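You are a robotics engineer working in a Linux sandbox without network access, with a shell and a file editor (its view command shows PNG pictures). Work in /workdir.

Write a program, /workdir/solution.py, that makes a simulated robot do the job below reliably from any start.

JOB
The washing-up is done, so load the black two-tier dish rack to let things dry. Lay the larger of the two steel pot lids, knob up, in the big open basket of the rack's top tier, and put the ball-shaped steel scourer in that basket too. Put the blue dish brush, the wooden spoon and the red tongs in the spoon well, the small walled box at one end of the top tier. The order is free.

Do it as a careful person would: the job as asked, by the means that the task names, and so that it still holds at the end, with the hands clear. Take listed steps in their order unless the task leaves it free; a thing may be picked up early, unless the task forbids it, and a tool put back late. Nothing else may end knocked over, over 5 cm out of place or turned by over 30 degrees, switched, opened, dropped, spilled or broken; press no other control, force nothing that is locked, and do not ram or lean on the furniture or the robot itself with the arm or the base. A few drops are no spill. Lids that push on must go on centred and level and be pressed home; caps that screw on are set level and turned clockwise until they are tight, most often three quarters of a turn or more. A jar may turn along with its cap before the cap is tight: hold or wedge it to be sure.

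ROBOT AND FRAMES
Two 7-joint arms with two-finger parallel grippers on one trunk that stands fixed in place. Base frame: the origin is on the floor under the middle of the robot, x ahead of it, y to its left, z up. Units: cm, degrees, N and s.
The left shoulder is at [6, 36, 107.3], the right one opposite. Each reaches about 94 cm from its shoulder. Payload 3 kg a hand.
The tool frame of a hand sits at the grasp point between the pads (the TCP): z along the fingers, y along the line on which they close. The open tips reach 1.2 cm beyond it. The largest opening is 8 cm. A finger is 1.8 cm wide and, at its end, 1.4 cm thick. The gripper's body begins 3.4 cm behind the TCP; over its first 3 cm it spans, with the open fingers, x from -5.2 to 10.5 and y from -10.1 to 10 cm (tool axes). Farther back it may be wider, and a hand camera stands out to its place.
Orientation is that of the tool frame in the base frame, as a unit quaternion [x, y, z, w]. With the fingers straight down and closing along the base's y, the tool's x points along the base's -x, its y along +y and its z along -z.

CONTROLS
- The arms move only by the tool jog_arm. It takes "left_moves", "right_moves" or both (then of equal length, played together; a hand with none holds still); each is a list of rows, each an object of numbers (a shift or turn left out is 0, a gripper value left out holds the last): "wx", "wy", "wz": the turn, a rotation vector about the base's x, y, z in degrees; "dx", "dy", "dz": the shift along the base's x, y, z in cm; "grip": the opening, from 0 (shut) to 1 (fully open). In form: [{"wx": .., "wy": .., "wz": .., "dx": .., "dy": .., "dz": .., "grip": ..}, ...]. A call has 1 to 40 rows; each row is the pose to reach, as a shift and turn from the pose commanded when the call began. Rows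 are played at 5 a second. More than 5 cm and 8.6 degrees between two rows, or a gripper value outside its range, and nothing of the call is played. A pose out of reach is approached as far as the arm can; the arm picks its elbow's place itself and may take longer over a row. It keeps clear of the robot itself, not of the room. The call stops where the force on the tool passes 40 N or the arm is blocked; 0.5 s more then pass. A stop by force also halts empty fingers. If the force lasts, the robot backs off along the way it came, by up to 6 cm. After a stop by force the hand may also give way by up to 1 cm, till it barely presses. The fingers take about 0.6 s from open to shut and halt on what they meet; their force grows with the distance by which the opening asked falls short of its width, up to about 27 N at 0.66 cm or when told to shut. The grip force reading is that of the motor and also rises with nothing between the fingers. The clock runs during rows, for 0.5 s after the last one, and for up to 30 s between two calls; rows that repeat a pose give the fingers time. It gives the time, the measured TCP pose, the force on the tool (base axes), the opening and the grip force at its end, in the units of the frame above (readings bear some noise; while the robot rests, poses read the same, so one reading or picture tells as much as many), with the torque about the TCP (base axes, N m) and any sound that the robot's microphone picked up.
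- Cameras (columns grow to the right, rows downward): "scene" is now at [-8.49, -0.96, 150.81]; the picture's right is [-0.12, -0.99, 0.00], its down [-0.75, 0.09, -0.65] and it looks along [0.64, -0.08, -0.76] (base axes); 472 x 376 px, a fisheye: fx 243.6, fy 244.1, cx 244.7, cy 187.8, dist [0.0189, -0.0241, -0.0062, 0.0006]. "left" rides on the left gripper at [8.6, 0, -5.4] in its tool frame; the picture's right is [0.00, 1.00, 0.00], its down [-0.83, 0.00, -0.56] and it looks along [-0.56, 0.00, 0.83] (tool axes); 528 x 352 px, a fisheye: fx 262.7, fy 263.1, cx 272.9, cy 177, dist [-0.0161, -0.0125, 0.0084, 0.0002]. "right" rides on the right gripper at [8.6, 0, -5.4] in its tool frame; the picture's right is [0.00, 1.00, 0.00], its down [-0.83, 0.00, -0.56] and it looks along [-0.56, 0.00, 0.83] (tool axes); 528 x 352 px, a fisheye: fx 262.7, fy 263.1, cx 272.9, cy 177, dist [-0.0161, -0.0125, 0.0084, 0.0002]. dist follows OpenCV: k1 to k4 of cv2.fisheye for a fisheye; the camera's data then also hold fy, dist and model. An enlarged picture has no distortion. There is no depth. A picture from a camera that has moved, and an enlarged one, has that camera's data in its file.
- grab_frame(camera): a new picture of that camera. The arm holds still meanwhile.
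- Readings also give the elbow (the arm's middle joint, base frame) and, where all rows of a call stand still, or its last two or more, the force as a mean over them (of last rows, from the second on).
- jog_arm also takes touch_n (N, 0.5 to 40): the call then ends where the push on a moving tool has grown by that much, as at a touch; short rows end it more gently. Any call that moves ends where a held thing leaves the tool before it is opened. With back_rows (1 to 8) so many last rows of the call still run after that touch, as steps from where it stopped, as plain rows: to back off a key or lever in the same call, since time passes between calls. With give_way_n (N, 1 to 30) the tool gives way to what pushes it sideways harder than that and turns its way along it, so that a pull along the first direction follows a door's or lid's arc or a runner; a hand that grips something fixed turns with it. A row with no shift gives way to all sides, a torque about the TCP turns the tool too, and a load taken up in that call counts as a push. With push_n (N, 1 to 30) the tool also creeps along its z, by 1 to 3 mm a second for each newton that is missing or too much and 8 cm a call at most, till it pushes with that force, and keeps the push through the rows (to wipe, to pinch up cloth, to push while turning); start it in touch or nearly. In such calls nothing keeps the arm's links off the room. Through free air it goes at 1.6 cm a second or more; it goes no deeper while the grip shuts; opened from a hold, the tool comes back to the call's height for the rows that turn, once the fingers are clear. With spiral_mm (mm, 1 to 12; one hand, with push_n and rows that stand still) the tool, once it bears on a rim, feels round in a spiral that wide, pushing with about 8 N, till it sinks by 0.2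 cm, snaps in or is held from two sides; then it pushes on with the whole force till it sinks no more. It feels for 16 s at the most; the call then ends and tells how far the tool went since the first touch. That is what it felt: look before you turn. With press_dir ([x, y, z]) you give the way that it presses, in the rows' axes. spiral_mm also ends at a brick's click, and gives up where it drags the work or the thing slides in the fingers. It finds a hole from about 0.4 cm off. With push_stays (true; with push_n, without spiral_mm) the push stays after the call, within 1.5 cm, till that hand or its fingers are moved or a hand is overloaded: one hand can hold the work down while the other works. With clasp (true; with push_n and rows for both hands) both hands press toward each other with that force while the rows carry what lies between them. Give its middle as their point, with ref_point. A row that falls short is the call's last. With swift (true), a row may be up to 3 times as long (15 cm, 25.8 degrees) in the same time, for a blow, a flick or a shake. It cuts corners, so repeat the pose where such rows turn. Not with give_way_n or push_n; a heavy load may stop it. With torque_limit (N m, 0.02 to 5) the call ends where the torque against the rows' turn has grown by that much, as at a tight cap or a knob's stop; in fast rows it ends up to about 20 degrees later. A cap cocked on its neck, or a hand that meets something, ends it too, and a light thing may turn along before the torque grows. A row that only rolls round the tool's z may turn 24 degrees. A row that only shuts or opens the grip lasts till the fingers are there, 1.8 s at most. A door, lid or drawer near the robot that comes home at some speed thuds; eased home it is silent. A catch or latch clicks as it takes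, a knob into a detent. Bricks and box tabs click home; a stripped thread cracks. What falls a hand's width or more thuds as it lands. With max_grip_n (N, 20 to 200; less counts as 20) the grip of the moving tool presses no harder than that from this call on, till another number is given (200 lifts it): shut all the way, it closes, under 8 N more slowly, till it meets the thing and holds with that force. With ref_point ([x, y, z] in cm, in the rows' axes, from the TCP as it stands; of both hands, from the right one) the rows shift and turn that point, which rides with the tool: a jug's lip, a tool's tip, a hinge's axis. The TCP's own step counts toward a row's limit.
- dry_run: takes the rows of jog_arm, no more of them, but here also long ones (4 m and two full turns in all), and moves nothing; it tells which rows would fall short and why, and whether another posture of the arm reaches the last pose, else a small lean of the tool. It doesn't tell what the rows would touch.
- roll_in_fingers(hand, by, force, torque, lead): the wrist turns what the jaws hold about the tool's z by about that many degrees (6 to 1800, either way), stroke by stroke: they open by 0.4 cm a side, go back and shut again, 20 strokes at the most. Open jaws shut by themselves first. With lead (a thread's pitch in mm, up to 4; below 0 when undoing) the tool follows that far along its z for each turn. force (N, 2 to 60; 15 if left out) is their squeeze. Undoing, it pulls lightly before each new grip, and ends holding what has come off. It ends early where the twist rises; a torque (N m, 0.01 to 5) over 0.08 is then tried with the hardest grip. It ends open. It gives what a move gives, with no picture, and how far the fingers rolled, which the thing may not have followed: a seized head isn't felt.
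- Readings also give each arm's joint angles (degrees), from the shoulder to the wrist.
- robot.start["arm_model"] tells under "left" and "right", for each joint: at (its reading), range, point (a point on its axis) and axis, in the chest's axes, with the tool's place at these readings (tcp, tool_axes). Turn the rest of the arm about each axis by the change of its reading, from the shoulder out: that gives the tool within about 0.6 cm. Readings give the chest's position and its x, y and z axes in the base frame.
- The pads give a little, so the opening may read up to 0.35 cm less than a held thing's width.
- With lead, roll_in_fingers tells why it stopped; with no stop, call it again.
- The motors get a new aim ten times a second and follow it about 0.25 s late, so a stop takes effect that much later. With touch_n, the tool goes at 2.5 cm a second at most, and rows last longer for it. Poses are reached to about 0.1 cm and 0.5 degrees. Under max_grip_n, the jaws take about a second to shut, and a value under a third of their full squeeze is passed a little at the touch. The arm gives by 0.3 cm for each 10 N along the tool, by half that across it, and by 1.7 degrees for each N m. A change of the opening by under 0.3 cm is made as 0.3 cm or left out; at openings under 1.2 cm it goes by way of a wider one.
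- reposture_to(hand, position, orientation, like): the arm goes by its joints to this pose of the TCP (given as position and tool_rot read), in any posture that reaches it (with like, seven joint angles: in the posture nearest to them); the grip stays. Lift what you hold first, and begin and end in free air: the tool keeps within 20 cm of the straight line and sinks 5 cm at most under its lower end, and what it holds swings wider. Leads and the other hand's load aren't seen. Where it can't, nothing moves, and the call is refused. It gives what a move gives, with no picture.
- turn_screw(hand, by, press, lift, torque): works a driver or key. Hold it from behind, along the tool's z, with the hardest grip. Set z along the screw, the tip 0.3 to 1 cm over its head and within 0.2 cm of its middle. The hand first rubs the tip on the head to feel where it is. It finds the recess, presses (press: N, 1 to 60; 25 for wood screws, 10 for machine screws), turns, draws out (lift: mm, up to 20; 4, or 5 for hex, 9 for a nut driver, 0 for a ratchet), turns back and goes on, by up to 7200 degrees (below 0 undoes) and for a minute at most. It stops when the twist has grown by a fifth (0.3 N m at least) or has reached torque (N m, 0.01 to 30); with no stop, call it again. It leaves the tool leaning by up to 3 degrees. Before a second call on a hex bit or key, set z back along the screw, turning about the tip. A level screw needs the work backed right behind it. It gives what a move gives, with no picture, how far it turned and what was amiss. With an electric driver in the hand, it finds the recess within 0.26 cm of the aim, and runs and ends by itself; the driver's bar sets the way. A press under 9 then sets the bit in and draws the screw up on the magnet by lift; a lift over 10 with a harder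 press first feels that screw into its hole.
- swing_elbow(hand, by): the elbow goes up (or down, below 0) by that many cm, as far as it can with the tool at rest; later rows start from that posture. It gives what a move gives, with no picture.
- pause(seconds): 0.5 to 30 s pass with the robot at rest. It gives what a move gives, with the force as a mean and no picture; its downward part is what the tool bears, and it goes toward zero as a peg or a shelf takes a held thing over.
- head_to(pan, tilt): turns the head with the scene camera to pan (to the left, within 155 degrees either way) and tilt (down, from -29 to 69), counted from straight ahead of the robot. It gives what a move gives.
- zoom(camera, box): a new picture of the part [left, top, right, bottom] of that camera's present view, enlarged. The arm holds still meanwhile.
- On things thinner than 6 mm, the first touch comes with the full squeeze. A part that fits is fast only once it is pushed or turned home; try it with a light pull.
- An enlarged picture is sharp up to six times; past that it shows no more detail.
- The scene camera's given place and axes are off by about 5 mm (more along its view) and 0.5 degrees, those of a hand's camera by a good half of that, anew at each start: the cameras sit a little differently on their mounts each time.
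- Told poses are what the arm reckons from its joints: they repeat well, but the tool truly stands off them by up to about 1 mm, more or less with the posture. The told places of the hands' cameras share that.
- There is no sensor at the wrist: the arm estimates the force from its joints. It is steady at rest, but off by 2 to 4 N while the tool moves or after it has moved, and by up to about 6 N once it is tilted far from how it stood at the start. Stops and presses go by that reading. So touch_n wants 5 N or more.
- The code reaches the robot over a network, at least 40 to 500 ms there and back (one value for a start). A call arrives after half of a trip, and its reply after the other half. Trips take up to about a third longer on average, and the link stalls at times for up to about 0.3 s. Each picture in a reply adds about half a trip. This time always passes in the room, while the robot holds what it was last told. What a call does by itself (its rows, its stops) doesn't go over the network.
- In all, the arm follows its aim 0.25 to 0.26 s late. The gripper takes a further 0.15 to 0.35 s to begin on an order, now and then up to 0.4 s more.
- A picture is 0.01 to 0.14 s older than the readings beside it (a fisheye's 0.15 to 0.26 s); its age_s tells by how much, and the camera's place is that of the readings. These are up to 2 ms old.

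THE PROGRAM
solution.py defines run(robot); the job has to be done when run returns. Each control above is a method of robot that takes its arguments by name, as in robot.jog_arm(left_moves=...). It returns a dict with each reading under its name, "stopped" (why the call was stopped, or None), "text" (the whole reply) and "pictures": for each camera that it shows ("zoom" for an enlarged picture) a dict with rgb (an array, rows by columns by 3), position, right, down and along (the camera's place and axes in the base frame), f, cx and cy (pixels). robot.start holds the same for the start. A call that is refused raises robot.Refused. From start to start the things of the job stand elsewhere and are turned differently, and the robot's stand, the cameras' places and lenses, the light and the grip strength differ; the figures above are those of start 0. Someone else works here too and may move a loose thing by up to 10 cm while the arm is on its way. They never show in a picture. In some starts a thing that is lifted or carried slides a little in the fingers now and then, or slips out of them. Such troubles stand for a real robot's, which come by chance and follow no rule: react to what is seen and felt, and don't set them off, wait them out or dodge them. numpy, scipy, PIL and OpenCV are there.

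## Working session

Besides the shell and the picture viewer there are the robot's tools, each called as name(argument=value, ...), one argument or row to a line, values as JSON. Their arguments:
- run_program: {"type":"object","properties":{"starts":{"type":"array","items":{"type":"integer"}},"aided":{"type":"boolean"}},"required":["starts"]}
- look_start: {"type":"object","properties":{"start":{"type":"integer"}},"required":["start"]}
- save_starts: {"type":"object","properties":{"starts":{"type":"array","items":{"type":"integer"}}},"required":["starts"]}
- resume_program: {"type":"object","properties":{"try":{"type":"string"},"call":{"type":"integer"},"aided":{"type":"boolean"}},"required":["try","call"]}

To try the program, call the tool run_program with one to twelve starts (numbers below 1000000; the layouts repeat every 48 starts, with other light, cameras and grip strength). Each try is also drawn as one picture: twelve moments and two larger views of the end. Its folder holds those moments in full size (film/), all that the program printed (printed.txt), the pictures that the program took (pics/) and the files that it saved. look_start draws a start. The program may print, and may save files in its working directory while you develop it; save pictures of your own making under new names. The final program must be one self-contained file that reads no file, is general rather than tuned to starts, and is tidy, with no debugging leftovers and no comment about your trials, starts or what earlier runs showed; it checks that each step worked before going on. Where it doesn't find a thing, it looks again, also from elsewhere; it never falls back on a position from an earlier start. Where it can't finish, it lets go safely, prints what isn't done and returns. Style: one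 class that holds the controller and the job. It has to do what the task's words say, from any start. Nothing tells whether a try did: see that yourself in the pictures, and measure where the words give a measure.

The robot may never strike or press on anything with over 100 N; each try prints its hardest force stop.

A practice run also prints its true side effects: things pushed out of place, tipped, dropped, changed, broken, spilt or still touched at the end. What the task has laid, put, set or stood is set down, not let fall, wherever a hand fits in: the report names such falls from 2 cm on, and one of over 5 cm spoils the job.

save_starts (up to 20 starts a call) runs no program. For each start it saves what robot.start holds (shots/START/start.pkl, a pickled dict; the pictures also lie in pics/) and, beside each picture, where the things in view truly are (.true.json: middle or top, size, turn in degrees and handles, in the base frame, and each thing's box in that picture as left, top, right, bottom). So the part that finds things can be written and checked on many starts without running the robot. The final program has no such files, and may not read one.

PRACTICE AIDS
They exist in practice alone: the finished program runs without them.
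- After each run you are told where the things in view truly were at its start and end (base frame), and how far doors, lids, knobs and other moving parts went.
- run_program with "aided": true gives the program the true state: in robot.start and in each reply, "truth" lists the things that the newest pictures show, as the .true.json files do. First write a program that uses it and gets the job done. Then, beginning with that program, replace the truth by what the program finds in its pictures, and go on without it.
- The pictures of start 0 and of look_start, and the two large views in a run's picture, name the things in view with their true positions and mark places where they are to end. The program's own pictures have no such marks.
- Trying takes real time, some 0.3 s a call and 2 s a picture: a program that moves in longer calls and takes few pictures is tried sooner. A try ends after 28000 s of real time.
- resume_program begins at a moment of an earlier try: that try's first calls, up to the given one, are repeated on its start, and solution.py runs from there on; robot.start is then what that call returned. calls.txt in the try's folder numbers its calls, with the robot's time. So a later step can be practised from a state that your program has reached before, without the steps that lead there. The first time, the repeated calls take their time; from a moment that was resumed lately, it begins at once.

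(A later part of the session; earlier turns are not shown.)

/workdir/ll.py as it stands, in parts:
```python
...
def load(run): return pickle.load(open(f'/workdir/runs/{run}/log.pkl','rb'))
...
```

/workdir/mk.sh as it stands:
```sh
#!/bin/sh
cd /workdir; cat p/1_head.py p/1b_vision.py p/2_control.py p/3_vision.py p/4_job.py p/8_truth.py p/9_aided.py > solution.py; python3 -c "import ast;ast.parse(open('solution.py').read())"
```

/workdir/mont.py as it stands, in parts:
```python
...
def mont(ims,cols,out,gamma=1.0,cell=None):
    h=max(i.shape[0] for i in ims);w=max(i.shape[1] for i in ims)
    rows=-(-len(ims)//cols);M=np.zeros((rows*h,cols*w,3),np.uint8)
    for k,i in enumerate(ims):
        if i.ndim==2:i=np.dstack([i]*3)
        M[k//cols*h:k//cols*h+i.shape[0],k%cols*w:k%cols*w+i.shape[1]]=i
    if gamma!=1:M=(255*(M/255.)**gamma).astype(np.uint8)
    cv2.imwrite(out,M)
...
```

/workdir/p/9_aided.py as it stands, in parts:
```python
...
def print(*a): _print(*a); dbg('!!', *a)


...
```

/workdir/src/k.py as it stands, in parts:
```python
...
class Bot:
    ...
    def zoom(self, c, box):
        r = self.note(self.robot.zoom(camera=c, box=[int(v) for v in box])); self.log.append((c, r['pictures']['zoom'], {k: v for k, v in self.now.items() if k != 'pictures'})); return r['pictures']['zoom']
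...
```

run_program(
  starts=[1012,1013,1014,1015,1016,1017,1018,1019,1020,1021,1022,1023],
)

```text
start 1012: the program ran to its end; ended at 608 s after 344 calls; force stops 0; side effects: sponge bowl was pushed out of place; steel scourer was let fall 2 cm into its place; picture: runs/030_start1012/film.png
truly, at the start (base frame, cm): large steel lid middle [66.1, 12.8, 88.9], turned -175.0 degrees; dish rack top basket top [69.4, -31.5, 103.6], turned -180.0 degrees; steel scourer middle [59.1, 33.6, 87.7], turned 3.0 degrees; dish brush middle [86.0, 31.0, 88.0], turned -88.0 degrees; dish rack spoon well top [64.0, -9.8, 103.6], turned -180.0 degrees; wooden spoon middle [70.0, 45.0, 86.8], turned 180.0 degrees; dish rack middle [67.5, -24.4, 99.7], turned -180.0 degrees
truly, at the end (base frame, cm): large steel lid middle [69.3, -28.6, 111.1], turned 155.0 degrees; dish rack top basket top [69.3, -31.6, 103.6], turned 180.0 degrees; steel scourer middle [69.2, -42.6, 105.7], turned -75.0 degrees; dish brush middle [63.5, -7.0, 112.7], turned -83.0 degrees; dish rack spoon well top [63.9, -9.9, 103.6], turned 180.0 degrees; wooden spoon middle [60.4, -4.7, 112.9], turned -93.0 degrees; tongs middle [65.6, -5.1, 112.8], turned 94.0 degrees
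truly, parts that move: kitchen scale tare button slides from 0 (shut) to 2 (open) mm: -0 at the start, -0 to -0 on the way, -0 at the end; kettle lid turns from 0 (shut) to 82 (open) degrees: -0 at the start, -0 to -0 on the way, -0 at the end; kettle switch turns from 0 (shut) to 14 (open) degrees: 0 at the start, 0 to 0 on the way, 0 at the end; top drawer slides from 0 (shut) to 515 (open) mm: -0 at the start, -0 to -0 on the way, -0 at the end; right low cupboard door turns from 0 (shut) to 108 (open) degrees: 0 at the start, 0 to 0 on the way, 0 at the end
tongs: it has left the fingers
tongs: the right hand met something on its way
The rack is loaded.

start 1013: the program ran to its end; ended at 505 s after 275 calls; force stops 0; side effects: none; picture: runs/030_start1013/film.png
truly, at the start (base frame, cm): large steel lid middle [64.0, 16.2, 88.9], turned 100.0 degrees; dish rack top basket top [64.4, -31.5, 103.6], turned -180.0 degrees; steel scourer middle [67.8, 36.3, 87.7], turned -154.0 degrees; dish brush middle [81.0, 31.0, 88.0], turned -88.0 degrees; dish rack spoon well top [59.0, -9.8, 103.6], turned -180.0 degrees; wooden spoon middle [65.0, 45.0, 86.8], turned 180.0 degrees; tongs middle [65.5, -58.5, 87.5], turned 180.0 degrees; dish rack middle [62.5, -24.4, 99.7], turned -180.0 degrees
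truly, at the end (base frame, cm): large steel lid middle [63.9, -28.0, 111.2], turned 68.0 degrees; dish rack top basket top [64.3, -31.5, 103.6], turned -180.0 degrees; steel scourer middle [64.6, -42.1, 105.6], turned 133.0 degrees; dish brush middle [58.3, -6.9, 112.7], turned -83.0 degrees; dish rack spoon well top [58.9, -9.8, 103.6], turned -180.0 degrees; wooden spoon middle [55.7, -4.2, 113.1], turned -92.0 degrees; tongs middle [60.5, -5.0, 112.9], turned 93.0 degrees
truly, parts that move: kettle lid turns from 0 (shut) to 82 (open) degrees: -0 at the start, -0 to -0 on the way, -0 at the end; kitchen scale tare button slides from 0 (shut) to 2 (open) mm: -0 at the start, -0 to -0 on the way, -0 at the end; kettle switch turns from 0 (shut) to 14 (open) degrees: 0 at the start, 0 to 0 on the way, 0 at the end; top drawer slides from 0 (shut) to 515 (open) mm: -0 at the start, -0 to -0 on the way, -0 at the end; right low cupboard door turns from 0 (shut) to 108 (open) degrees: 0 at the start, 0 to 0 on the way, 0 at the end
large lid: the fingers did not take it (opening 0.0 cm)
The rack is loaded.

start 1014: the program ran to its end; ended at 471 s after 220 calls; force stops 0; side effects: none; picture: runs/030_start1014/film.png
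truly, at the start (base frame, cm): large steel lid middle [64.0, 17.0, 88.9], turned 180.0 degrees; dish rack top basket top [64.3, -31.5, 103.6], turned 180.0 degrees; steel scourer middle [69.4, 34.6, 87.7], turned -36.0 degrees; dish brush middle [81.0, 31.0, 88.0], turned -88.0 degrees; dish rack spoon well top [58.9, -9.8, 103.6], turned 180.0 degrees; wooden spoon middle [65.0, 45.0, 86.8], turned 180.0 degrees; tongs middle [70.8, -57.1, 87.5], turned -176.0 degrees; dish rack middle [62.5, -24.5, 99.7], turned 180.0 degrees
truly, at the end (base frame, cm): large steel lid middle [64.1, -27.9, 111.2], turned 150.0 degrees; dish rack top basket top [64.3, -31.5, 103.6], turned 180.0 degrees; steel scourer middle [64.4, -41.6, 105.3], turned -107.0 degrees; dish brush middle [56.6, -6.7, 112.2], turned -78.0 degrees; dish rack spoon well top [58.9, -9.8, 103.6], turned 180.0 degrees; wooden spoon middle [53.4, -4.6, 112.9], turned -79.0 degrees; tongs middle [60.5, -4.7, 113.1], turned 95.0 degrees
truly, parts that move: kettle lid turns from 0 (shut) to 82 (open) degrees: -0 at the start, -0 to -0 on the way, -0 at the end; kitchen scale tare button slides from 0 (shut) to 2 (open) mm: -0 at the start, -0 to -0 on the way, -0 at the end; kettle switch turns from 0 (shut) to 14 (open) degrees: 0 at the start, 0 to 0 on the way, 0 at the end; top drawer slides from 0 (shut) to 515 (open) mm: -0 at the start, -0 to -0 on the way, -0 at the end; right low cupboard door turns from 0 (shut) to 108 (open) degrees: 0 at the start, 0 to 0 on the way, 0 at the end
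The rack is loaded.

start 1015: the program ran to its end; ended at 491 s after 242 calls; force stops 0; side effects: none; picture: runs/030_start1015/film.png
truly, at the start (base frame, cm): large steel lid middle [65.6, 12.1, 88.9], turned 93.0 degrees; dish rack top basket top [69.3, -31.5, 103.6], turned 180.0 degrees; steel scourer middle [67.0, 34.3, 87.7], turned -37.0 degrees; dish brush middle [86.0, 31.0, 88.0], turned -88.0 degrees; dish rack spoon well top [63.9, -9.8, 103.6], turned 180.0 degrees; wooden spoon middle [70.0, 45.0, 86.8], turned 180.0 degrees; tongs middle [78.6, -58.5, 87.5], turned 3.0 degrees
truly, at the end (base frame, cm): large steel lid middle [68.9, -28.1, 111.2], turned 64.0 degrees; dish rack top basket top [69.3, -31.5, 103.6], turned 180.0 degrees; steel scourer middle [69.4, -41.7, 105.3], turned -114.0 degrees; dish brush middle [61.5, -6.8, 112.2], turned -76.0 degrees; wooden spoon middle [59.4, -4.6, 112.9], turned -86.0 degrees; tongs middle [65.3, -5.1, 112.8], turned 96.0 degrees
truly, parts that move: kettle lid turns from 0 (shut) to 82 (open) degrees: -0 at the start, -0 to -0 on the way, -0 at the end; kettle switch turns from 0 (shut) to 14 (open) degrees: 0 at the start, 0 to 0 on the way, 0 at the end; kitchen scale tare button slides from 0 (shut) to 2 (open) mm: -0 at the start, -0 to -0 on the way, -0 at the end; top drawer slides from 0 (shut) to 515 (open) mm: -0 at the start, -0 to -0 on the way, -0 at the end; right low cupboard door turns from 0 (shut) to 108 (open) degrees: 0 at the start, 0 to 0 on the way, 0 at the end
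The rack is loaded.

start 1016: the program ran to its end; ended at 433 s after 243 calls; force stops 0; side effects: none; picture: runs/030_start1016/film.png
truly, at the start (base frame, cm): large steel lid middle [66.2, 18.5, 88.9], turned -103.0 degrees; dish rack top basket top [69.3, -26.5, 103.6], turned 180.0 degrees; steel scourer middle [59.0, 38.9, 87.7], turned 39.0 degrees; dish brush middle [86.0, 36.0, 88.0], turned -88.0 degrees; dish rack spoon well top [63.9, -4.8, 103.6], turned 180.0 degrees; wooden spoon middle [65.9, 52.7, 86.8], turned -14.0 degrees; tongs middle [70.6, -55.0, 87.5], turned 180.0 degrees
truly, at the end (base frame, cm): large steel lid middle [68.8, -23.3, 111.2], turned -132.0 degrees; dish rack top basket top [69.3, -26.5, 103.6], turned 180.0 degrees; steel scourer middle [69.3, -37.4, 105.7], turned -18.0 degrees; dish brush middle [63.3, -2.5, 113.4], turned -84.0 degrees; dish rack spoon well top [63.9, -4.8, 103.6], turned 180.0 degrees; wooden spoon middle [60.8, 0.6, 113.1], turned -93.0 degrees; tongs middle [65.5, 0.2, 113.0], turned 95.0 degrees
truly, parts that move: kettle switch turns from 0 (shut) to 14 (open) degrees: 0 at the start, 0 to 0 on the way, 0 at the end; kettle lid turns from 0 (shut) to 82 (open) degrees: -0 at the start, -0 to -0 on the way, -0 at the end; kitchen scale tare button slides from 0 (shut) to 2 (open) mm: -0 at the start, -0 to -0 on the way, -0 at the end; top drawer slides from 0 (shut) to 515 (open) mm: -0 at the start, -0 to -0 on the way, -0 at the end; right low cupboard door turns from 0 (shut) to 108 (open) degrees: 0 at the start, 0 to 0 on the way, 0 at the end
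scourer: it is no longer where it was seen
The rack is loaded.

start 1017: the program ran to its end; ended at 416 s after 221 calls; force stops 0; side effects: none; picture: runs/030_start1017/film.png
truly, at the start (base frame, cm): large steel lid middle [60.6, 17.2, 88.9], turned -168.0 degrees; dish rack top basket top [64.3, -31.5, 103.6], turned 180.0 degrees; steel scourer middle [59.0, 36.7, 87.7], turned -98.0 degrees; dish brush middle [81.0, 31.0, 88.0], turned -88.0 degrees; dish rack spoon well top [58.9, -9.8, 103.6], turned 180.0 degrees; wooden spoon middle [65.0, 45.0, 86.8], turned 180.0 degrees; tongs middle [65.5, -58.5, 87.5], turned 180.0 degrees; dish rack middle [62.5, -24.5, 99.7], turned 180.0 degrees
truly, at the end (base frame, cm): large steel lid middle [63.7, -28.1, 111.2], turned 162.0 degrees; dish rack top basket top [64.3, -31.5, 103.6], turned 180.0 degrees; steel scourer middle [64.4, -41.8, 105.3], turned -178.0 degrees; dish brush middle [57.9, -7.1, 113.3], turned -85.0 degrees; dish rack spoon well top [58.9, -9.8, 103.6], turned 180.0 degrees; wooden spoon middle [56.1, -4.3, 113.1], turned -97.0 degrees; tongs middle [60.7, -5.1, 112.9], turned 94.0 degrees
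truly, parts that move: kettle lid turns from 0 (shut) to 82 (open) degrees: -0 at the start, -0 to -0 on the way, -0 at the end; kitchen scale tare button slides from 0 (shut) to 2 (open) mm: -0 at the start, -0 to -0 on the way, -0 at the end; kettle switch turns from 0 (shut) to 14 (open) degrees: 0 at the start, 0 to 0 on the way, 0 at the end; top drawer slides from 0 (shut) to 515 (open) mm: -0 at the start, -0 to -0 on the way, -0 at the end; right low cupboard door turns from 0 (shut) to 108 (open) degrees: 0 at the start, 0 to 0 on the way, 0 at the end
The rack is loaded.

start 1018: the program ran to its end; ended at 426 s after 228 calls; force stops 0; side effects: none; picture: runs/030_start1018/film.png
truly, at the start (base frame, cm): large steel lid middle [63.7, 14.2, 88.9], turned -4.0 degrees; dish rack top basket top [64.4, -31.5, 103.6], turned -180.0 degrees; steel scourer middle [55.1, 36.2, 87.7], turned -95.0 degrees; dish brush middle [81.0, 31.0, 88.0], turned -88.0 degrees; dish rack spoon well top [59.0, -9.8, 103.6], turned -180.0 degrees; wooden spoon middle [65.0, 45.0, 86.8], turned 180.0 degrees
truly, at the end (base frame, cm): large steel lid middle [64.6, -28.4, 111.1], turned -34.0 degrees; dish rack top basket top [64.3, -31.5, 103.6], turned -180.0 degrees; steel scourer middle [64.3, -42.7, 106.0], turned -170.0 degrees; dish brush middle [58.9, -7.4, 113.4], turned -86.0 degrees; dish rack spoon well top [58.9, -9.8, 103.6], turned -180.0 degrees; wooden spoon middle [56.3, -4.4, 113.0], turned -93.0 degrees; tongs middle [61.0, -4.9, 112.9], turned 92.0 degrees
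truly, parts that move: kettle lid turns from 0 (shut) to 82 (open) degrees: -0 at the start, -0 to -0 on the way, -0 at the end; kitchen scale tare button slides from 0 (shut) to 2 (open) mm: -0 at the start, -0 to -0 on the way, -0 at the end; kettle switch turns from 0 (shut) to 14 (open) degrees: 0 at the start, 0 to 0 on the way, 0 at the end; top drawer slides from 0 (shut) to 515 (open) mm: -0 at the start, -0 to -0 on the way, -0 at the end; right low cupboard door turns from 0 (shut) to 108 (open) degrees: 0 at the start, 0 to 0 on the way, 0 at the end
The rack is loaded.

start 1019: the program ran to its end; ended at 521 s after 284 calls; force stops 0; side effects: none; picture: runs/030_start1019/film.png
truly, at the start (base frame, cm): large steel lid middle [66.2, 10.5, 88.9], turned -173.0 degrees; dish rack top basket top [64.3, -36.5, 103.6], turned 180.0 degrees; steel scourer middle [61.7, 30.2, 87.7], turned -132.0 degrees; dish brush middle [84.2, 28.4, 88.0], turned -90.0 degrees; dish rack spoon well top [58.9, -14.8, 103.6], turned 180.0 degrees; wooden spoon middle [62.1, 41.1, 86.8], turned -180.0 degrees; tongs middle [69.9, -60.4, 87.5], turned -167.0 degrees
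truly, at the end (base frame, cm): large steel lid middle [64.4, -33.3, 111.1], turned 157.0 degrees; dish rack top basket top [64.3, -36.5, 103.6], turned 180.0 degrees; steel scourer middle [64.3, -47.6, 105.9], turned 162.0 degrees; dish brush middle [59.0, -12.5, 113.5], turned -87.0 degrees; dish rack spoon well top [58.9, -14.8, 103.6], turned 180.0 degrees; wooden spoon middle [55.9, -9.6, 112.9], turned -94.0 degrees; tongs middle [60.6, -10.0, 112.9], turned 95.0 degrees; dish rack middle [62.5, -29.5, 99.7], turned 180.0 degrees
truly, parts that move: kettle lid turns from 0 (shut) to 82 (open) degrees: -0 at the start, -0 to -0 on the way, -0 at the end; kitchen scale tare button slides from 0 (shut) to 2 (open) mm: -0 at the start, -0 to -0 on the way, -0 at the end; kettle switch turns from 0 (shut) to 14 (open) degrees: 0 at the start, 0 to 0 on the way, 0 at the end; top drawer slides from 0 (shut) to 515 (open) mm: -0 at the start, -0 to -0 on the way, -0 at the end; right low cupboard door turns from 0 (shut) to 108 (open) degrees: 0 at the start, 0 to 0 on the way, 0 at the end
tongs: it has left the fingers
dish brush: it has left the fingers
The rack is loaded.

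start 1020: the program ran to its end; ended at 461 s after 268 calls; force stops 0; side effects: none; picture: runs/030_start1020/film.png
truly, at the start (base frame, cm): large steel lid middle [62.3, 11.7, 88.9], turned -73.0 degrees; dish rack top basket top [64.3, -36.5, 103.6], turned 180.0 degrees; steel scourer middle [61.5, 31.4, 87.7], turned 154.0 degrees; dish brush middle [84.4, 29.0, 88.0], turned 91.0 degrees; dish rack spoon well top [58.9, -14.8, 103.6], turned 180.0 degrees; wooden spoon middle [65.0, 40.0, 86.8], turned 180.0 degrees; tongs middle [65.5, -63.5, 87.5], turned 180.0 degrees; dish rack middle [62.5, -29.5, 99.7], turned 180.0 degrees
truly, at the end (base frame, cm): large steel lid middle [64.2, -33.6, 111.1], turned -101.0 degrees; dish rack top basket top [64.3, -36.5, 103.6], turned 180.0 degrees; steel scourer middle [64.5, -47.7, 105.7], turned 76.0 degrees; dish brush middle [57.1, -11.6, 112.2], turned -80.0 degrees; dish rack spoon well top [58.9, -14.8, 103.6], turned 180.0 degrees; wooden spoon middle [55.3, -9.5, 113.0], turned -92.0 degrees; tongs middle [60.3, -10.1, 112.8], turned 95.0 degrees; dish rack middle [62.5, -29.5, 99.7], turned 180.0 degrees
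truly, parts that move: kettle lid turns from 0 (shut) to 82 (open) degrees: -0 at the start, -0 to -0 on the way, -0 at the end; kitchen scale tare button slides from 0 (shut) to 2 (open) mm: -0 at the start, -0 to -0 on the way, -0 at the end; kettle switch turns from 0 (shut) to 14 (open) degrees: 0 at the start, 0 to 0 on the way, 0 at the end; top drawer slides from 0 (shut) to 515 (open) mm: -0 at the start, -0 to -0 on the way, -0 at the end; right low cupboard door turns from 0 (shut) to 108 (open) degrees: 0 at the start, 0 to 0 on the way, 0 at the end
large lid: it has left the fingers
The rack is loaded.

start 1021: the program ran to its end; ended at 430 s after 248 calls; force stops 0; side effects: none; picture: runs/030_start1021/film.png
truly, at the start (base frame, cm): large steel lid middle [61.8, 11.7, 88.9], turned -178.0 degrees; dish rack top basket top [64.4, -31.5, 103.6], turned -180.0 degrees; steel scourer middle [58.2, 33.8, 87.7], turned 170.0 degrees; dish brush middle [81.0, 31.0, 88.0], turned -88.0 degrees; dish rack spoon well top [59.0, -9.8, 103.6], turned -180.0 degrees; wooden spoon middle [65.0, 45.0, 86.8], turned 180.0 degrees; tongs middle [68.1, -56.0, 87.5], turned -15.0 degrees
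truly, at the end (base frame, cm): large steel lid middle [64.3, -28.2, 111.1], turned 170.0 degrees; dish rack top basket top [64.3, -31.5, 103.6], turned -180.0 degrees; steel scourer middle [64.6, -41.3, 105.3], turned 72.0 degrees; dish brush middle [56.8, -6.6, 112.2], turned -80.0 degrees; dish rack spoon well top [58.9, -9.8, 103.6], turned -180.0 degrees; wooden spoon middle [55.0, -4.4, 113.0], turned -90.0 degrees; tongs middle [60.3, -4.7, 113.1], turned 95.0 degrees
truly, parts that move: kettle lid turns from 0 (shut) to 82 (open) degrees: -0 at the start, -0 to -0 on the way, -0 at the end; kettle switch turns from 0 (shut) to 14 (open) degrees: 0 at the start, 0 to 0 on the way, 0 at the end; kitchen scale tare button slides from 0 (shut) to 2 (open) mm: -0 at the start, -0 to -0 on the way, -0 at the end; top drawer slides from 0 (shut) to 515 (open) mm: -0 at the start, -0 to -0 on the way, -0 at the end; right low cupboard door turns from 0 (shut) to 108 (open) degrees: 0 at the start, 0 to 0 on the way, 0 at the end
large lid: it is no longer where it was seen
The rack is loaded.

start 1022: the program ran to its end; ended at 500 s after 281 calls; force stops 0; side effects: none; picture: runs/030_start1022/film.png
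truly, at the start (base frame, cm): large steel lid middle [65.2, 9.3, 88.9], turned 15.0 degrees; dish rack top basket top [69.3, -36.5, 103.6], turned 180.0 degrees; steel scourer middle [63.7, 48.5, 87.7], turned 77.0 degrees; dish brush middle [80.1, 30.3, 88.0], turned 13.0 degrees; dish rack spoon well top [63.9, -14.8, 103.6], turned 180.0 degrees; wooden spoon middle [70.0, 40.0, 86.8], turned 180.0 degrees; tongs middle [76.2, -61.3, 87.5], turned 16.0 degrees
truly, at the end (base frame, cm): large steel lid middle [69.2, -33.3, 111.2], turned -15.0 degrees; dish rack top basket top [69.3, -36.5, 103.6], turned 180.0 degrees; steel scourer middle [69.5, -47.1, 105.6], turned 14.0 degrees; dish brush middle [60.8, -12.2, 111.6], turned -67.0 degrees; dish rack spoon well top [63.9, -14.8, 103.6], turned 180.0 degrees; wooden spoon middle [57.9, -9.8, 112.8], turned -78.0 degrees; tongs middle [64.6, -9.9, 112.9], turned 96.0 degrees
truly, parts that move: kitchen scale tare button slides from 0 (shut) to 2 (open) mm: -0 at the start, -0 to -0 on the way, -0 at the end; kettle lid turns from 0 (shut) to 82 (open) degrees: -0 at the start, -0 to -0 on the way, -0 at the end; kettle switch turns from 0 (shut) to 14 (open) degrees: 0 at the start, 0 to 0 on the way, 0 at the end; top drawer slides from 0 (shut) to 515 (open) mm: -0 at the start, -0 to -0 on the way, -0 at the end; induction plate heat dial turns from 210 (shut) to 0 (open) degrees: 210 at the start, 210 to 210 on the way, 210 at the end
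wooden spoon: it has left the fingers
The rack is loaded.

start 1023: the program ran to its end; ended at 537 s after 249 calls; force stops 0; side effects: none; picture: runs/030_start1023/film.png
truly, at the start (base frame, cm): large steel lid middle [60.2, 13.9, 88.9], turned 87.0 degrees; dish rack top basket top [64.3, -31.5, 103.6], turned 180.0 degrees; steel scourer middle [53.8, 35.7, 87.7], turned -23.0 degrees; dish brush middle [81.0, 31.0, 88.0], turned -88.0 degrees; dish rack spoon well top [58.9, -9.8, 103.6], turned 180.0 degrees; wooden spoon middle [65.0, 45.0, 86.8], turned 180.0 degrees; tongs middle [73.0, -58.7, 87.5], turned 2.0 degrees
truly, at the end (base frame, cm): large steel lid middle [64.0, -28.6, 111.2], turned 56.0 degrees; dish rack top basket top [64.3, -31.5, 103.6], turned 180.0 degrees; steel scourer middle [64.3, -42.5, 105.7], turned -103.0 degrees; dish brush middle [57.1, -7.1, 113.1], turned -81.0 degrees; dish rack spoon well top [58.9, -9.8, 103.6], turned 180.0 degrees; wooden spoon middle [56.0, -4.3, 113.2], turned -94.0 degrees; tongs middle [60.3, -4.8, 113.0], turned 93.0 degrees
truly, parts that move: kettle lid turns from 0 (shut) to 82 (open) degrees: -0 at the start, -0 to -0 on the way, -0 at the end; kitchen scale tare button slides from 0 (shut) to 2 (open) mm: -0 at the start, -0 to -0 on the way, -0 at the end; kettle switch turns from 0 (shut) to 14 (open) degrees: 0 at the start, 0 to 0 on the way, 0 at the end; top drawer slides from 0 (shut) to 515 (open) mm: -0 at the start, -0 to -0 on the way, -0 at the end; right low cupboard door turns from 0 (shut) to 108 (open) degrees: 0 at the start, 0 to 0 on the way, 0 at the end
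The rack is loaded.
```

View /workdir/runs/030_start1012/film.png

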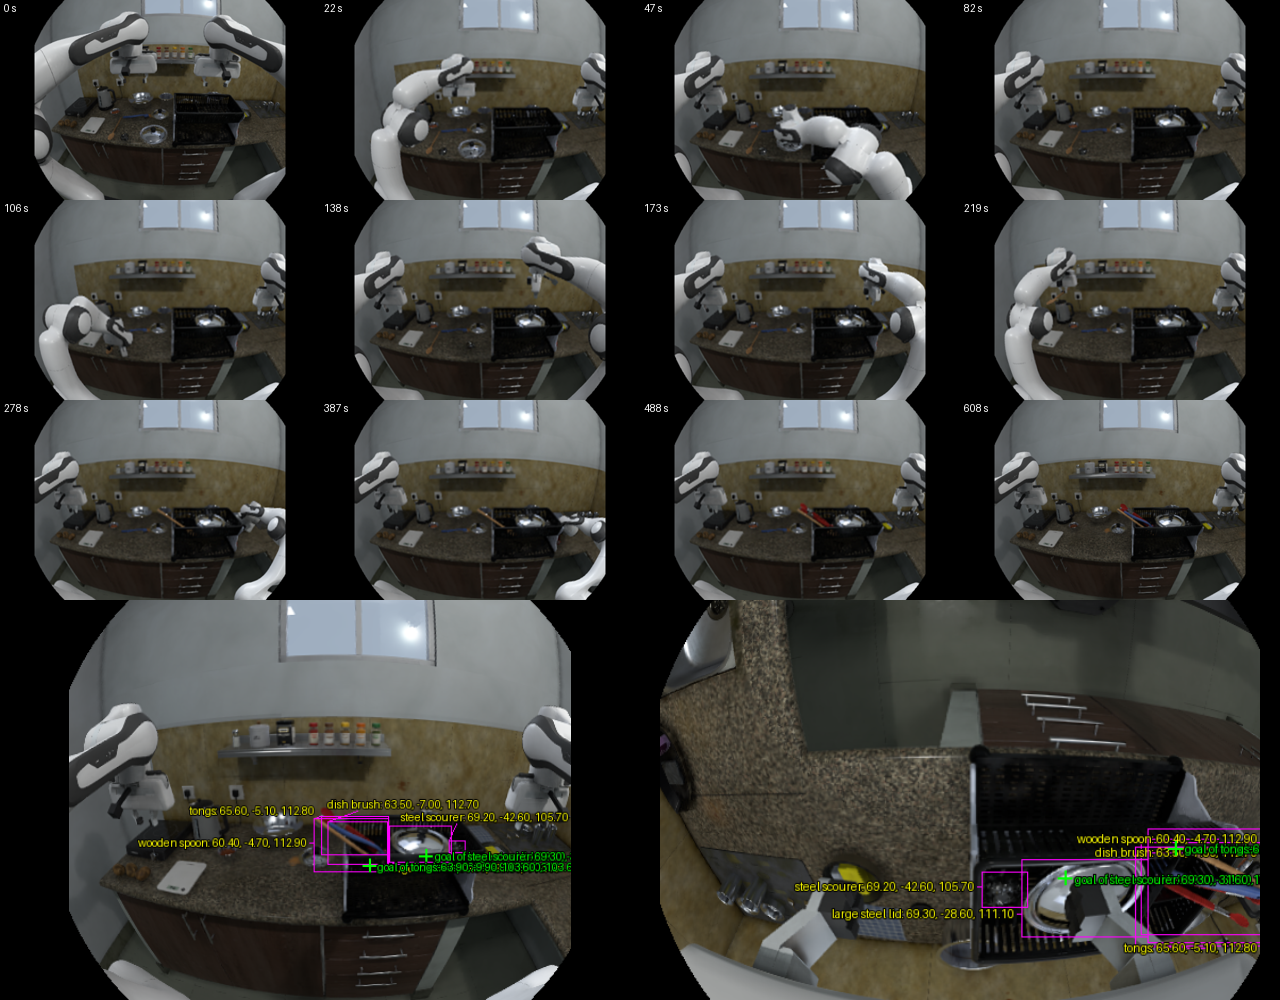

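```bash
cd /workdir; ls runs/030_start1012 runs/030_start1012/film; wc runs/030_start1012/calls.txt; head -c 1500 runs/030_start1012/calls.txt; ls runs/030_start1012/pics | wc -l; cat pv.py; cat p/9_aided.py
```

```text
runs/030_start1012:
calls.txt
film
film.png
pics
printed.txt
solution.py

runs/030_start1012/film:
00_0s.png
01_22s.png
02_47s.png
03_82s.png
04_106s.png
05_138s.png
06_173s.png
07_219s.png
08_278s.png
09_387s.png
10_488s.png
11_608s.png
 342 1368 7137 runs/030_start1012/calls.txt
1 1.7 s reposture_to
2 3.9 s reposture_to
3 4.0 s zoom
4 6.2 s reposture_to
5 8.2 s reposture_to
6 8.3 s zoom
7 9.7 s reposture_to
8 9.8 s zoom
9 11.6 s reposture_to
10 11.7 s zoom
11 14.1 s reposture_to
12 14.2 s zoom
13 16.7 s head_to
14 16.8 s zoom
15 19.5 s reposture_to
16 22.0 s reposture_to
17 22.1 s zoom
18 23.2 s reposture_to
19 23.3 s zoom
20 24.6 s reposture_to
21 24.8 s zoom
22 26.2 s reposture_to
23 26.3 s zoom
24 29.8 s reposture_to
25 31.8 s reposture_to
26 33.8 s reposture_to
27 35.8 s reposture_to
28 36.8 s jog_arm
29 39.8 s jog_arm
30 39.9 s zoom
31 41.0 s jog_arm
32 43.4 s jog_arm
33 45.5 s jog_arm
34 46.9 s jog_arm
35 50.6 s jog_arm
36 52.7 s reposture_to
37 58.0 s jog_arm
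38 60.8 s jog_arm
39 62.2 s jog_arm
40 64.6 s jog_arm
41 66.0 s jog_arm
42 67.4 s jog_arm
43 69.9 s reposture_to
44 72.5 s reposture_to
45 72.6 s zoom
46 74.0 s reposture_to
47 74.1 s zoom
48 75.8 s reposture_to
49 76.0 s zoom
50 77.7 s reposture_to
51 77.8 s zoom
52 82.5 s reposture_to
53 84.9 s reposture_to
54 85.0 s zoom
55 86.1 s reposture_to
56 86.2 s zoom
57 87.7 s reposture_to
58 87.8 s zoom
59 89.2 s reposture_to
60 89.3 s zoom
61 93.8 s reposture_to
62 95.9 s reposture_to
63 96.9 s jog_arm
64 100.3 s jog_arm
65 100.4 s zoom
66 101.5 s jog_arm
67 103.9 s jog_arm
68 105.8 s jog_arm
69 107.2 s jog_arm
70 108.9 s reposture_to
71 109.7 s jog_arm
72 115.5 s jog_arm
73 117.1 s jog_arm
74 119.5 s jog_arm
75 122.9 s jog_arm
76 123.7 s reposture_to
77 125.5 s reposture_to
78 127.3 s repost172
"""views from a clean run's pics"""
from lv import *
import json
CAM=np.array([[0,1,0],[-0.83,0,-0.56],[-0.56,0,0.83]])
def pview(run,n,tone=None,width=8):
    j=json.load(open(f'runs/{run}/pics/{n:03d}_zoom.json')); rgb=cv2.imread(f'runs/{run}/pics/{n:03d}_zoom.png')[...,::-1]
    v=m.make_view(dict(j,rgb=rgb)); R=np.array([j['right'],j['down'],j['along']]).T@m.unit(CAM)
    v['tool']=m.pose(np.array(j['position'])-R@m.CAMERA_PLACE,R); m.hide_fingers(v,v['tool'],width)
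    if tone is not None: v['tone']-=tone
    return v
def counter_tone(run,rack,side):
    for f in sorted(__import__('glob').glob(f'runs/{run}/pics/*_zoom.json'))[1:]:
        v=pview(run,int(f[-13:-10]))
        if abs(v['position'][2]-155)<6 and v['position'][0]<0: continue
        if side>0 and v['position'][1]<10: continue
        strip=m.carried(rack,m.grid(range(-10,16),side*np.arange(36,60),0).reshape(-1,3))
        t=m.sample(v,np.dstack([v['tone'],v['clear']]),strip)[0]
        if (t[:,3]>.99).sum()>60: return np.median(t[t[:,3]>.99,:3],axis=0)


import pickle, time
DBG = open('debug.txt', 'w')
_print = print
def dbg(*a): _print(*a, file=DBG, flush=True)
def print(*a): _print(*a); dbg('!!', *a)


class Tap:
    """Counts calls, logs replies and keeps the newest truth."""
    def __init__(self, robot):
        self.r, self.start, self.Refused, self.n, self.truth, self.fresh = robot, robot.start, robot.Refused, 0, {}, []
        self.note(robot.start)

    def note(self, reply):
        if reply.get('pictures'): self.shot = reply['pictures'].get('zoom')
        if reply.get('truth') is not None and reply.get('pictures'):
            self.fresh = [t['name'] for t in reply['truth']]
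            for t in reply['truth']: self.truth[t['name']] = t

    def __getattr__(self, name):
        def call(**kw):
            self.n += 1
            try: reply = getattr(self.r, name)(**kw)
            except self.Refused as e:
                self.n -= 1; h = kw.get('hand'); dbg('   REFUSED', name, e, *([np.array(self.last[h + '_joint angles']), np.array(kw['like']), self.last[h + '_position'], np.array(kw['position'])] if h else [])); raise
            self.note(reply); self.last = reply if 'left_position' in reply else self.last
            extra = [l for l in reply['text'].split('\n') if not l.startswith(('left_', 'right_', 'chest', 'head', 'time_s')) and 'joints allow' not in l and l.strip() and not l.startswith('stops so far')]
            if name in ('jog_arm', 'reposture_to') and (reply.get('stopped') or extra):
                h = kw.get('hand') or ('left' if 'left_moves' in kw else 'right')
                why = (reply.get('stopped') or '').split('): ')[-1][:45].replace('the force on the tool changed by as much as w', 'touch')
                dbg('   #%d %s t=%.0f %s w%s' % (self.n, name[:4], reply['time_s'], reply[h + '_position'], reply[h + '_gripper_width']), why, *[e[:150] for e in extra if not e.startswith('stopped')])
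            return reply
        return call


class Logged(DishRackJob):
    def __init__(self, robot):
        super().__init__(Tap(robot)); self.log = []; self.tag = 'rack wide'
        np.set_printoptions(precision=1, suppress=True, linewidth=200)

    def say(self, *a): dbg('#%d t=%.0f' % (self.robot.n, self.state['time_s']), *a)

    def picture(self, camera):
        view = super().picture(camera); shot = self.robot.shot; hand = camera if camera in HANDS else getattr(self, 'busy', 'left')
        self.log.append(dict(tag=self.tag, n=self.robot.n, hand=camera, tool=self.tool(hand), width=self.width(hand), truth=dict(self.robot.truth), fresh=self.robot.fresh,
                             rack=self.rack, extra=getattr(self, 'extra', None), granite=self.counter_tone.get(camera),
                             shot={k: v for k, v in shot.items() if k != 'rgb'}, png=cv2.imencode('.png', np.asarray(shot['rgb']))[1]))
        return view

    def survey(self, zone, offset):
        self.tag = 'survey %s %d' % (zone, self.robot.n)
        views = super().survey(zone, offset); w = self.robot.truth.get('dish rack spoon well'); self.tag = 'other'
        if zone == 'rack':
            now = np.r_[self.rack[:2, 3], np.degrees(np.arcsin(self.rack[1, 0]))]
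            if np.abs(now - getattr(self, 'told', 0)).max() > 0.5:
                self.told = now; self.say('rack', now, *(['true', true_rack(w)[:2, 3], w['yaw']] if w else []))
        return views

    def off(self, name, place):
        t = self.robot.truth.get(TRUE_NAMES[name])
        return 'err %s' % (carried(place, HANDLE[name]) - (t.get('handles') or [t['centre']])[0]) if t else ''

    def find(self, name, least_looks=1):
        try: place = super().find(name, least_looks)
        except RuntimeError: self.say('NOT FOUND', name, self.robot.truth.get(TRUE_NAMES[name], {}).get('centre')); raise
        t = self.robot.truth.get(TRUE_NAMES[name]); ok = self.is_stowed(name, place)
        if not (ok and name in getattr(self, 'said', {})):
            self.say('found', name, self.in_rack_frame(name, place), 'dir', place[:3, 0] if name not in ROUND else place[:3, 2], 'roll', quarter_roll(place), self.off(name, place),
                     *(['STOWED', carried(np.linalg.inv(self.rack), t['centre']) if t else '', t and t['tilt']] if ok else []))
        if ok: self.said = {**getattr(self, 'said', {}), name: 1}
        return place

    def recheck(self, hand, name, place):
        self.tag = 'hover ' + name; self.extra = place
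        move = super().recheck(hand, name, place)
        dbg('   hover', carried(move @ place, HANDLE[name]) - carried(place, HANDLE[name]), self.off(name, move @ place))
        return move

    def measure_hold(self, hand, name, hold):
        self.tag = 'held ' + name; self.extra = hold; self.busy = hand
        new = super().measure_hold(hand, name, hold)
        dbg('   held w', self.width(hand), 'foot moved', np.linalg.inv(new)[:3, 3] - np.linalg.inv(hold)[:3, 3], self.off(name, self.tool(hand) @ np.linalg.inv(hold)), self.off(name, self.tool(hand) @ np.linalg.inv(new)))
        return new

    def grip(self, hand, opening):
        before = self.width(hand); super().grip(hand, opening)
        if self.tool(hand)[2, 3] < 112 and opening > 7 and before > 3: dbg('   opened', before, '->', self.width(hand), self.state[f'{hand}_finger_force'], 'y', self.tool(hand)[:3, 1])

    def plan_step(self, name, place, generous=True):
        t0 = time.time(); plan = super().plan_step(name, place, generous)
        if not plan: dbg('!! no plan', generous); return plan
        kind = 'push' if 'push' in plan else 'direct' if plan['into_rack'] else 'relay'
        dbg('   plan', plan['hand'], kind, 'm', self.margin, 'cost %.1f' % plan['cost'], 'hold', plan.get('hold', np.eye(4))[:3, 3], 'z', (plan.get('pick') if kind != 'push' else plan['push'][2:])[0][:3, 2], *(['put', plan['put'][0][:3, 3]] if kind != 'push' else []), '%.0fs' % (time.time() - t0))
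        return plan


def run(robot):
    job = Logged(robot)
    try:
        job.run()
    finally:
        pickle.dump(job.log, open('log.pkl', 'wb'))
```

```bash
cd /workdir; awk '{printf "%s:%s:%s ", $1,$2,substr($4,1,3)} END{print ""}' runs/030_start1012/calls.txt | cut -c 2000-5200; ls runs/030_start1012/pics | grep png | tr '\n' ' '; cat mont.py; python3 - <<'E'
import json,glob
for f in sorted(glob.glob('/workdir/runs/030_start1012/pics/*zoom.json')):
    j=json.load(open(f)); print(f[-13:-10],[round(x) for x in j['position']],end='; ')
E
```

```text
3:zoo 157:262.0:rep 158:262.1:zoo 159:266.9:rep 160:269.5:rep 161:272.0:rep 162:273.8:jog 163:277.6:jog 164:277.7:zoo 165:278.8:jog 166:281.2:jog 167:282.6:jog 168:284.0:jog 169:285.4:jog 170:288.8:jog 171:289.6:rep 172:291.2:jog 173:293.3:rep 174:295.5:rep 175:297.6:rep 176:297.7:zoo 177:299.2:rep 178:299.3:zoo 179:301.0:rep 180:301.1:zoo 181:302.9:rep 182:302.9:zoo 183:305.1:rep 184:307.2:rep 185:307.3:zoo 186:308.3:rep 187:308.4:zoo 188:310.3:rep 189:310.4:zoo 190:312.1:rep 191:312.2:zoo 192:313.8:rep 193:316.6:rep 194:318.6:rep 195:320.6:rep 196:322.0:jog 197:325.4:jog 198:325.5:zoo 199:326.6:jog 200:329.0:jog 201:330.4:jog 202:331.8:jog 203:335.6:jog 204:337.3:rep 205:338.9:rep 206:341.4:rep 207:343.8:rep 208:346.2:rep 209:346.4:zoo 210:354.2:jog 211:355.3:jog 212:357.3:jog 213:359.7:rep 214:362.1:rep 215:364.8:rep 216:366.5:rep 217:368.1:rep 218:381.5:jog 219:387.1:jog 220:388.3:jog 221:390.7:jog 222:394.3:jog 223:395.7:jog 224:396.5:jog 225:397.3:rep 226:399.1:jog 227:401.3:rep 228:403.5:rep 229:405.6:rep 230:405.7:zoo 231:407.1:rep 232:407.2:zoo 233:408.9:rep 234:409.1:zoo 235:410.8:rep 236:410.9:zoo 237:412.8:rep 238:415.0:rep 239:415.1:zoo 240:416.2:rep 241:416.3:zoo 242:417.6:rep 243:417.7:zoo 244:418.6:rep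 245:418.8:zoo 246:420.4:rep 247:422.9:rep 248:425.5:rep 249:427.3:jog 250:431.2:jog 251:431.3:zoo 252:432.4:jog 253:434.8:jog 254:436.2:jog 255:437.6:jog 256:442.0:jog 257:444.7:rep 258:447.2:rep 259:449.8:rep 260:453.1:rep 261:453.1:zoo 262:460.9:jog 263:465.4:jog 264:466.8:jog 265:469.9:jog 266:472.1:jog 267:473.0:rep 268:474.8:jog 269:476.9:rep 270:479.1:rep 271:479.2:zoo 272:480.5:rep 273:480.6:zoo 274:482.3:rep 275:482.4:zoo 276:484.2:rep 277:484.3:zoo 278:488.5:rep 279:490.3:jog 280:492.9:rep 281:493.0:zoo 282:494.1:rep 283:494.2:zoo 284:496.3:rep 285:496.4:zoo 286:498.6:rep 287:498.6:zoo 288:503.7:rep 289:505.6:rep 290:507.7:rep 291:509.1:jog 292:512.9:jog 293:513.0:zoo 294:514.1:jog 295:516.5:jog 296:518.1:jog 297:519.5:jog 298:521.6:rep 299:522.4:jog 300:528.2:jog 301:529.6:jog 302:532.0:jog 303:535.4:jog 304:536.2:rep 305:537.6:jog 306:540.2:rep 307:540.3:zoo 308:541.4:rep 309:541.5:zoo 310:543.6:rep 311:543.7:zoo 312:545.8:rep 313:545.9:zoo 314:547.7:rep 315:549.5:rep 316:551.3:rep 317:552.7:jog 318:556.3:jog 319:556.4:zoo 320:557.5:jog 321:559.9:jog 322:561.3:jog 323:562.7:jog 324:566.9:jog 325:569.4:rep 326:569.5:zoo 327:570.6:rep 328:581.5:jog 329:584.8:jog 330:586.2:jog 331:588.7:jog 332:591.6:jog 333:594.4:rep 334:597.0:rep 335:597.1:zoo 336:598.4:rep 337:598.5:zoo 338:600.2:rep 339:600.3:zoo 340:602.0:rep 341:602.1:zoo 342:607.9:rep 
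000_left.png 000_right.png 000_scene.png 003_zoom.png 007_zoom.png 009_zoom.png 012_zoom.png 014_zoom.png 017_zoom.png 021_zoom.png 023_zoom.png 025_zoom.png 027_zoom.png 036_zoom.png 057_zoom.png 059_zoom.png 062_zoom.png 064_zoom.png 068_zoom.png 070_zoom.png 073_zoom.png 075_zoom.png 082_zoom.png 099_zoom.png 101_zoom.png 104_zoom.png 106_zoom.png 114_zoom.png 131_zoom.png 133_zoom.png 135_zoom.png 138_zoom.png 141_zoom.png 143_zoom.png 145_zoom.png 148_zoom.png 156_zoom.png 165_zoom.png 174_zoom.png 177_zoom.png 179_zoom.png 181_zoom.png 184_zoom.png 186_zoom.png 188_zoom.png 191_zoom.png 198_zoom.png 211_zoom.png 213_zoom.png 215_zoom.png 217_zoom.png 220_zoom.png 222_zoom.png 225_zoom.png 227_zoom.png 234_zoom.png 247_zoom.png 272_zoom.png 274_zoom.png 277_zoom.png 279_zoom.png 282_zoom.png 284_zoom.png 286_zoom.png 288_zoom.png 295_zoom.png 305_zoom.png 316_zoom.png 318_zoom.png 320_zoom.png 322_zoom.png 327_zoom.png 329_zoom.png 331_zoom.png 333_zoom.png 339_zoom.png 354_zoom.png 356_zoom.png 358_zoom.png 361_zoom.png 367_zoom.png 374_zoom.png 384_zoom.png 386_zoom.png 388_zoom.png 390_zoom.png import sys,cv2,numpy as np
def mont(ims,cols,out,gamma=1.0,cell=None):
    h=max(i.shape[0] for i in ims);w=max(i.shape[1] for i in ims)
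    rows=-(-len(ims)//cols);M=np.zeros((rows*h,cols*w,3),np.uint8)
    for k,i in enumerate(ims):
        if i.ndim==2:i=np.dstack([i]*3)
        M[k//cols*h:k//cols*h+i.shape[0],k%cols*w:k%cols*w+i.shape[1]]=i
    if gamma!=1:M=(255*(M/255.)**gamma).astype(np.uint8)
    cv2.imwrite(out,M)
if __name__=='__main__':
    out,cols,g=sys.argv[1],int(sys.argv[2]),float(sys.argv[3])
    ims=[cv2.imread(f) for f in sys.argv[4:]]
    for i,f in zip(ims,sys.argv[4:]): cv2.putText(i,f.split('/')[-1][:-4],(3,12),0,0.4,(0,255,255),1)
    print([i.shape for i in ims]);mont(ims,cols,out,g)
003 [42, -26, 151]; 007 [51, -39, 144]; 009 [52, -25, 143]; 012 [41, -9, 142]; 014 [50, -15, 142]; 017 [-7, 0, 155]; 021 [59, 19, 131]; 023 [62, 22, 129]; 025 [64, 43, 128]; 027 [59, 41, 130]; 036 [73, 15, 106]; 057 [52, -39, 144]; 059 [52, -25, 143]; 062 [41, -9, 142]; 064 [50, -15, 142]; 068 [59, 19, 131]; 070 [62, 22, 129]; 073 [64, 43, 128]; 075 [59, 41, 130]; 082 [55, 41, 100]; 099 [59, 19, 131]; 101 [62, 22, 129]; 104 [64, 43, 128]; 106 [59, 41, 130]; 114 [73, 8, 100]; 131 [52, -39, 144]; 133 [52, -25, 143]; 135 [41, -9, 142]; 138 [50, -15, 142]; 141 [59, 19, 131]; 143 [62, 22, 129]; 145 [64, 43, 128]; 148 [59, 41, 130]; 156 [85, 45, 100]; 165 [-7, 0, 155]; 174 [52, -39, 144]; 177 [52, -25, 143]; 179 [41, -9, 142]; 181 [50, -15, 142]; 184 [55, -70, 129]; 186 [57, -67, 128]; 188 [60, -57, 129]; 191 [59, -59, 130]; 198 [83, -63, 100]; 211 [52, -39, 144]; 213 [52, -25, 143]; 215 [41, -9, 142]; 217 [50, -15, 142]; 220 [55, -70, 129]; 222 [57, -67, 128]; 225 [60, -57, 129]; 227 [59, -59, 130]; 234 [84, -65, 106]; 247 [-7, 0, 155]; 272 [52, -39, 144]; 274 [52, -25, 143]; 277 [41, -9, 142]; 279 [50, -15, 142]; 282 [55, -70, 129]; 284 [57, -67, 128]; 286 [60, -57, 129]; 288 [59, -59, 130]; 295 [87, -68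, 102]; 305 [-7, 0, 155]; 316 [52, -39, 144]; 318 [52, -25, 143]; 320 [41, -9, 142]; 322 [50, -15, 142]; 327 [59, 19, 131]; 329 [62, 22, 129]; 331 [64, 42, 128]; 333 [59, 41, 130]; 339 [85, 33, 103]; 354 [59, 19, 131]; 356 [62, 22, 129]; 358 [64, 42, 128]; 361 [59, 41, 130]; 367 [73, 47, 98]; 374 [-7, 0, 155]; 384 [52, -39, 144]; 386 [52, -25, 143]; 388 [41, -9, 142]; 390 [50, -15, 142]; 
```

```bash
cd /workdir; python3 - <<'E'
import cv2
from mont import mont
ims=[]
for n in (186,198,222,234,247,284,295,305):
    i=cv2.imread(f'runs/030_start1012/pics/{n:03d}_zoom.png'); i=cv2.resize(i,(420,420),interpolation=cv2.INTER_AREA); cv2.putText(i,str(n),(3,16),0,0.6,(0,255,255),1); ims.append(i)
mont(ims,4,'a.png',0.7)
E
```

```text
(no output)
```

View /workdir/a.png

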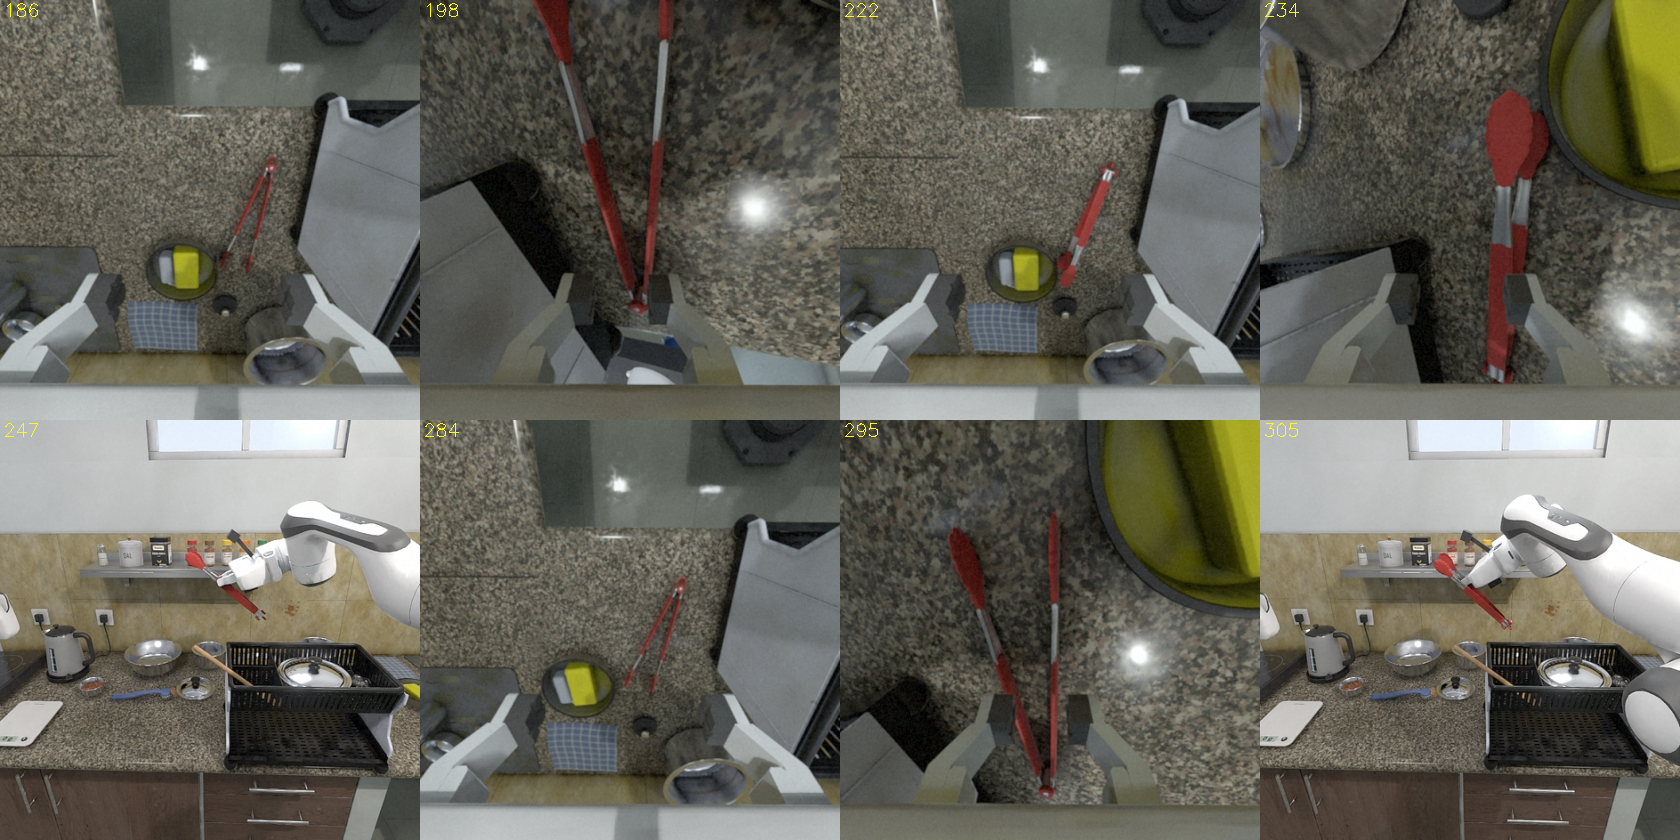

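```bash
cd /workdir; grep -l "found tongs.*roll -\?90" runs/*/debug.txt; grep -h -A9 "found tongs.*roll -\?90" runs/02[2-9]*/debug.txt | grep -v STOWED | cut -c1-200 | head -70; ls x | head -30; cat mkx.sh
```

```text
e1.py
sc.py
#!/bin/sh
cd /workdir; ./mk.sh; cat x/$1.py >> solution.py
```

```bash
cd /workdir; cp solution.py old/solution_030.py; cat > solution.py <<'E'
def run(robot):
    s = robot.start
    print(s['right_position'], s['right_tool_rot'], s['right_gripper_width'], s['right_contact_force'], s.get('stopped'))
    robot.zoom(camera='right', box=[100, 0, 450, 350])
    r = robot.zoom(camera='scene', box=[170, 100, 330, 260])
    for t in r.get('truth', []): print(t['name'], t['centre'], t.get('tilt'), t.get('handles'))
    robot.head_to(pan=-38, tilt=32)
    robot.zoom(camera='scene', box=[190, 130, 300, 240])
E
```

```text
(no output)
```

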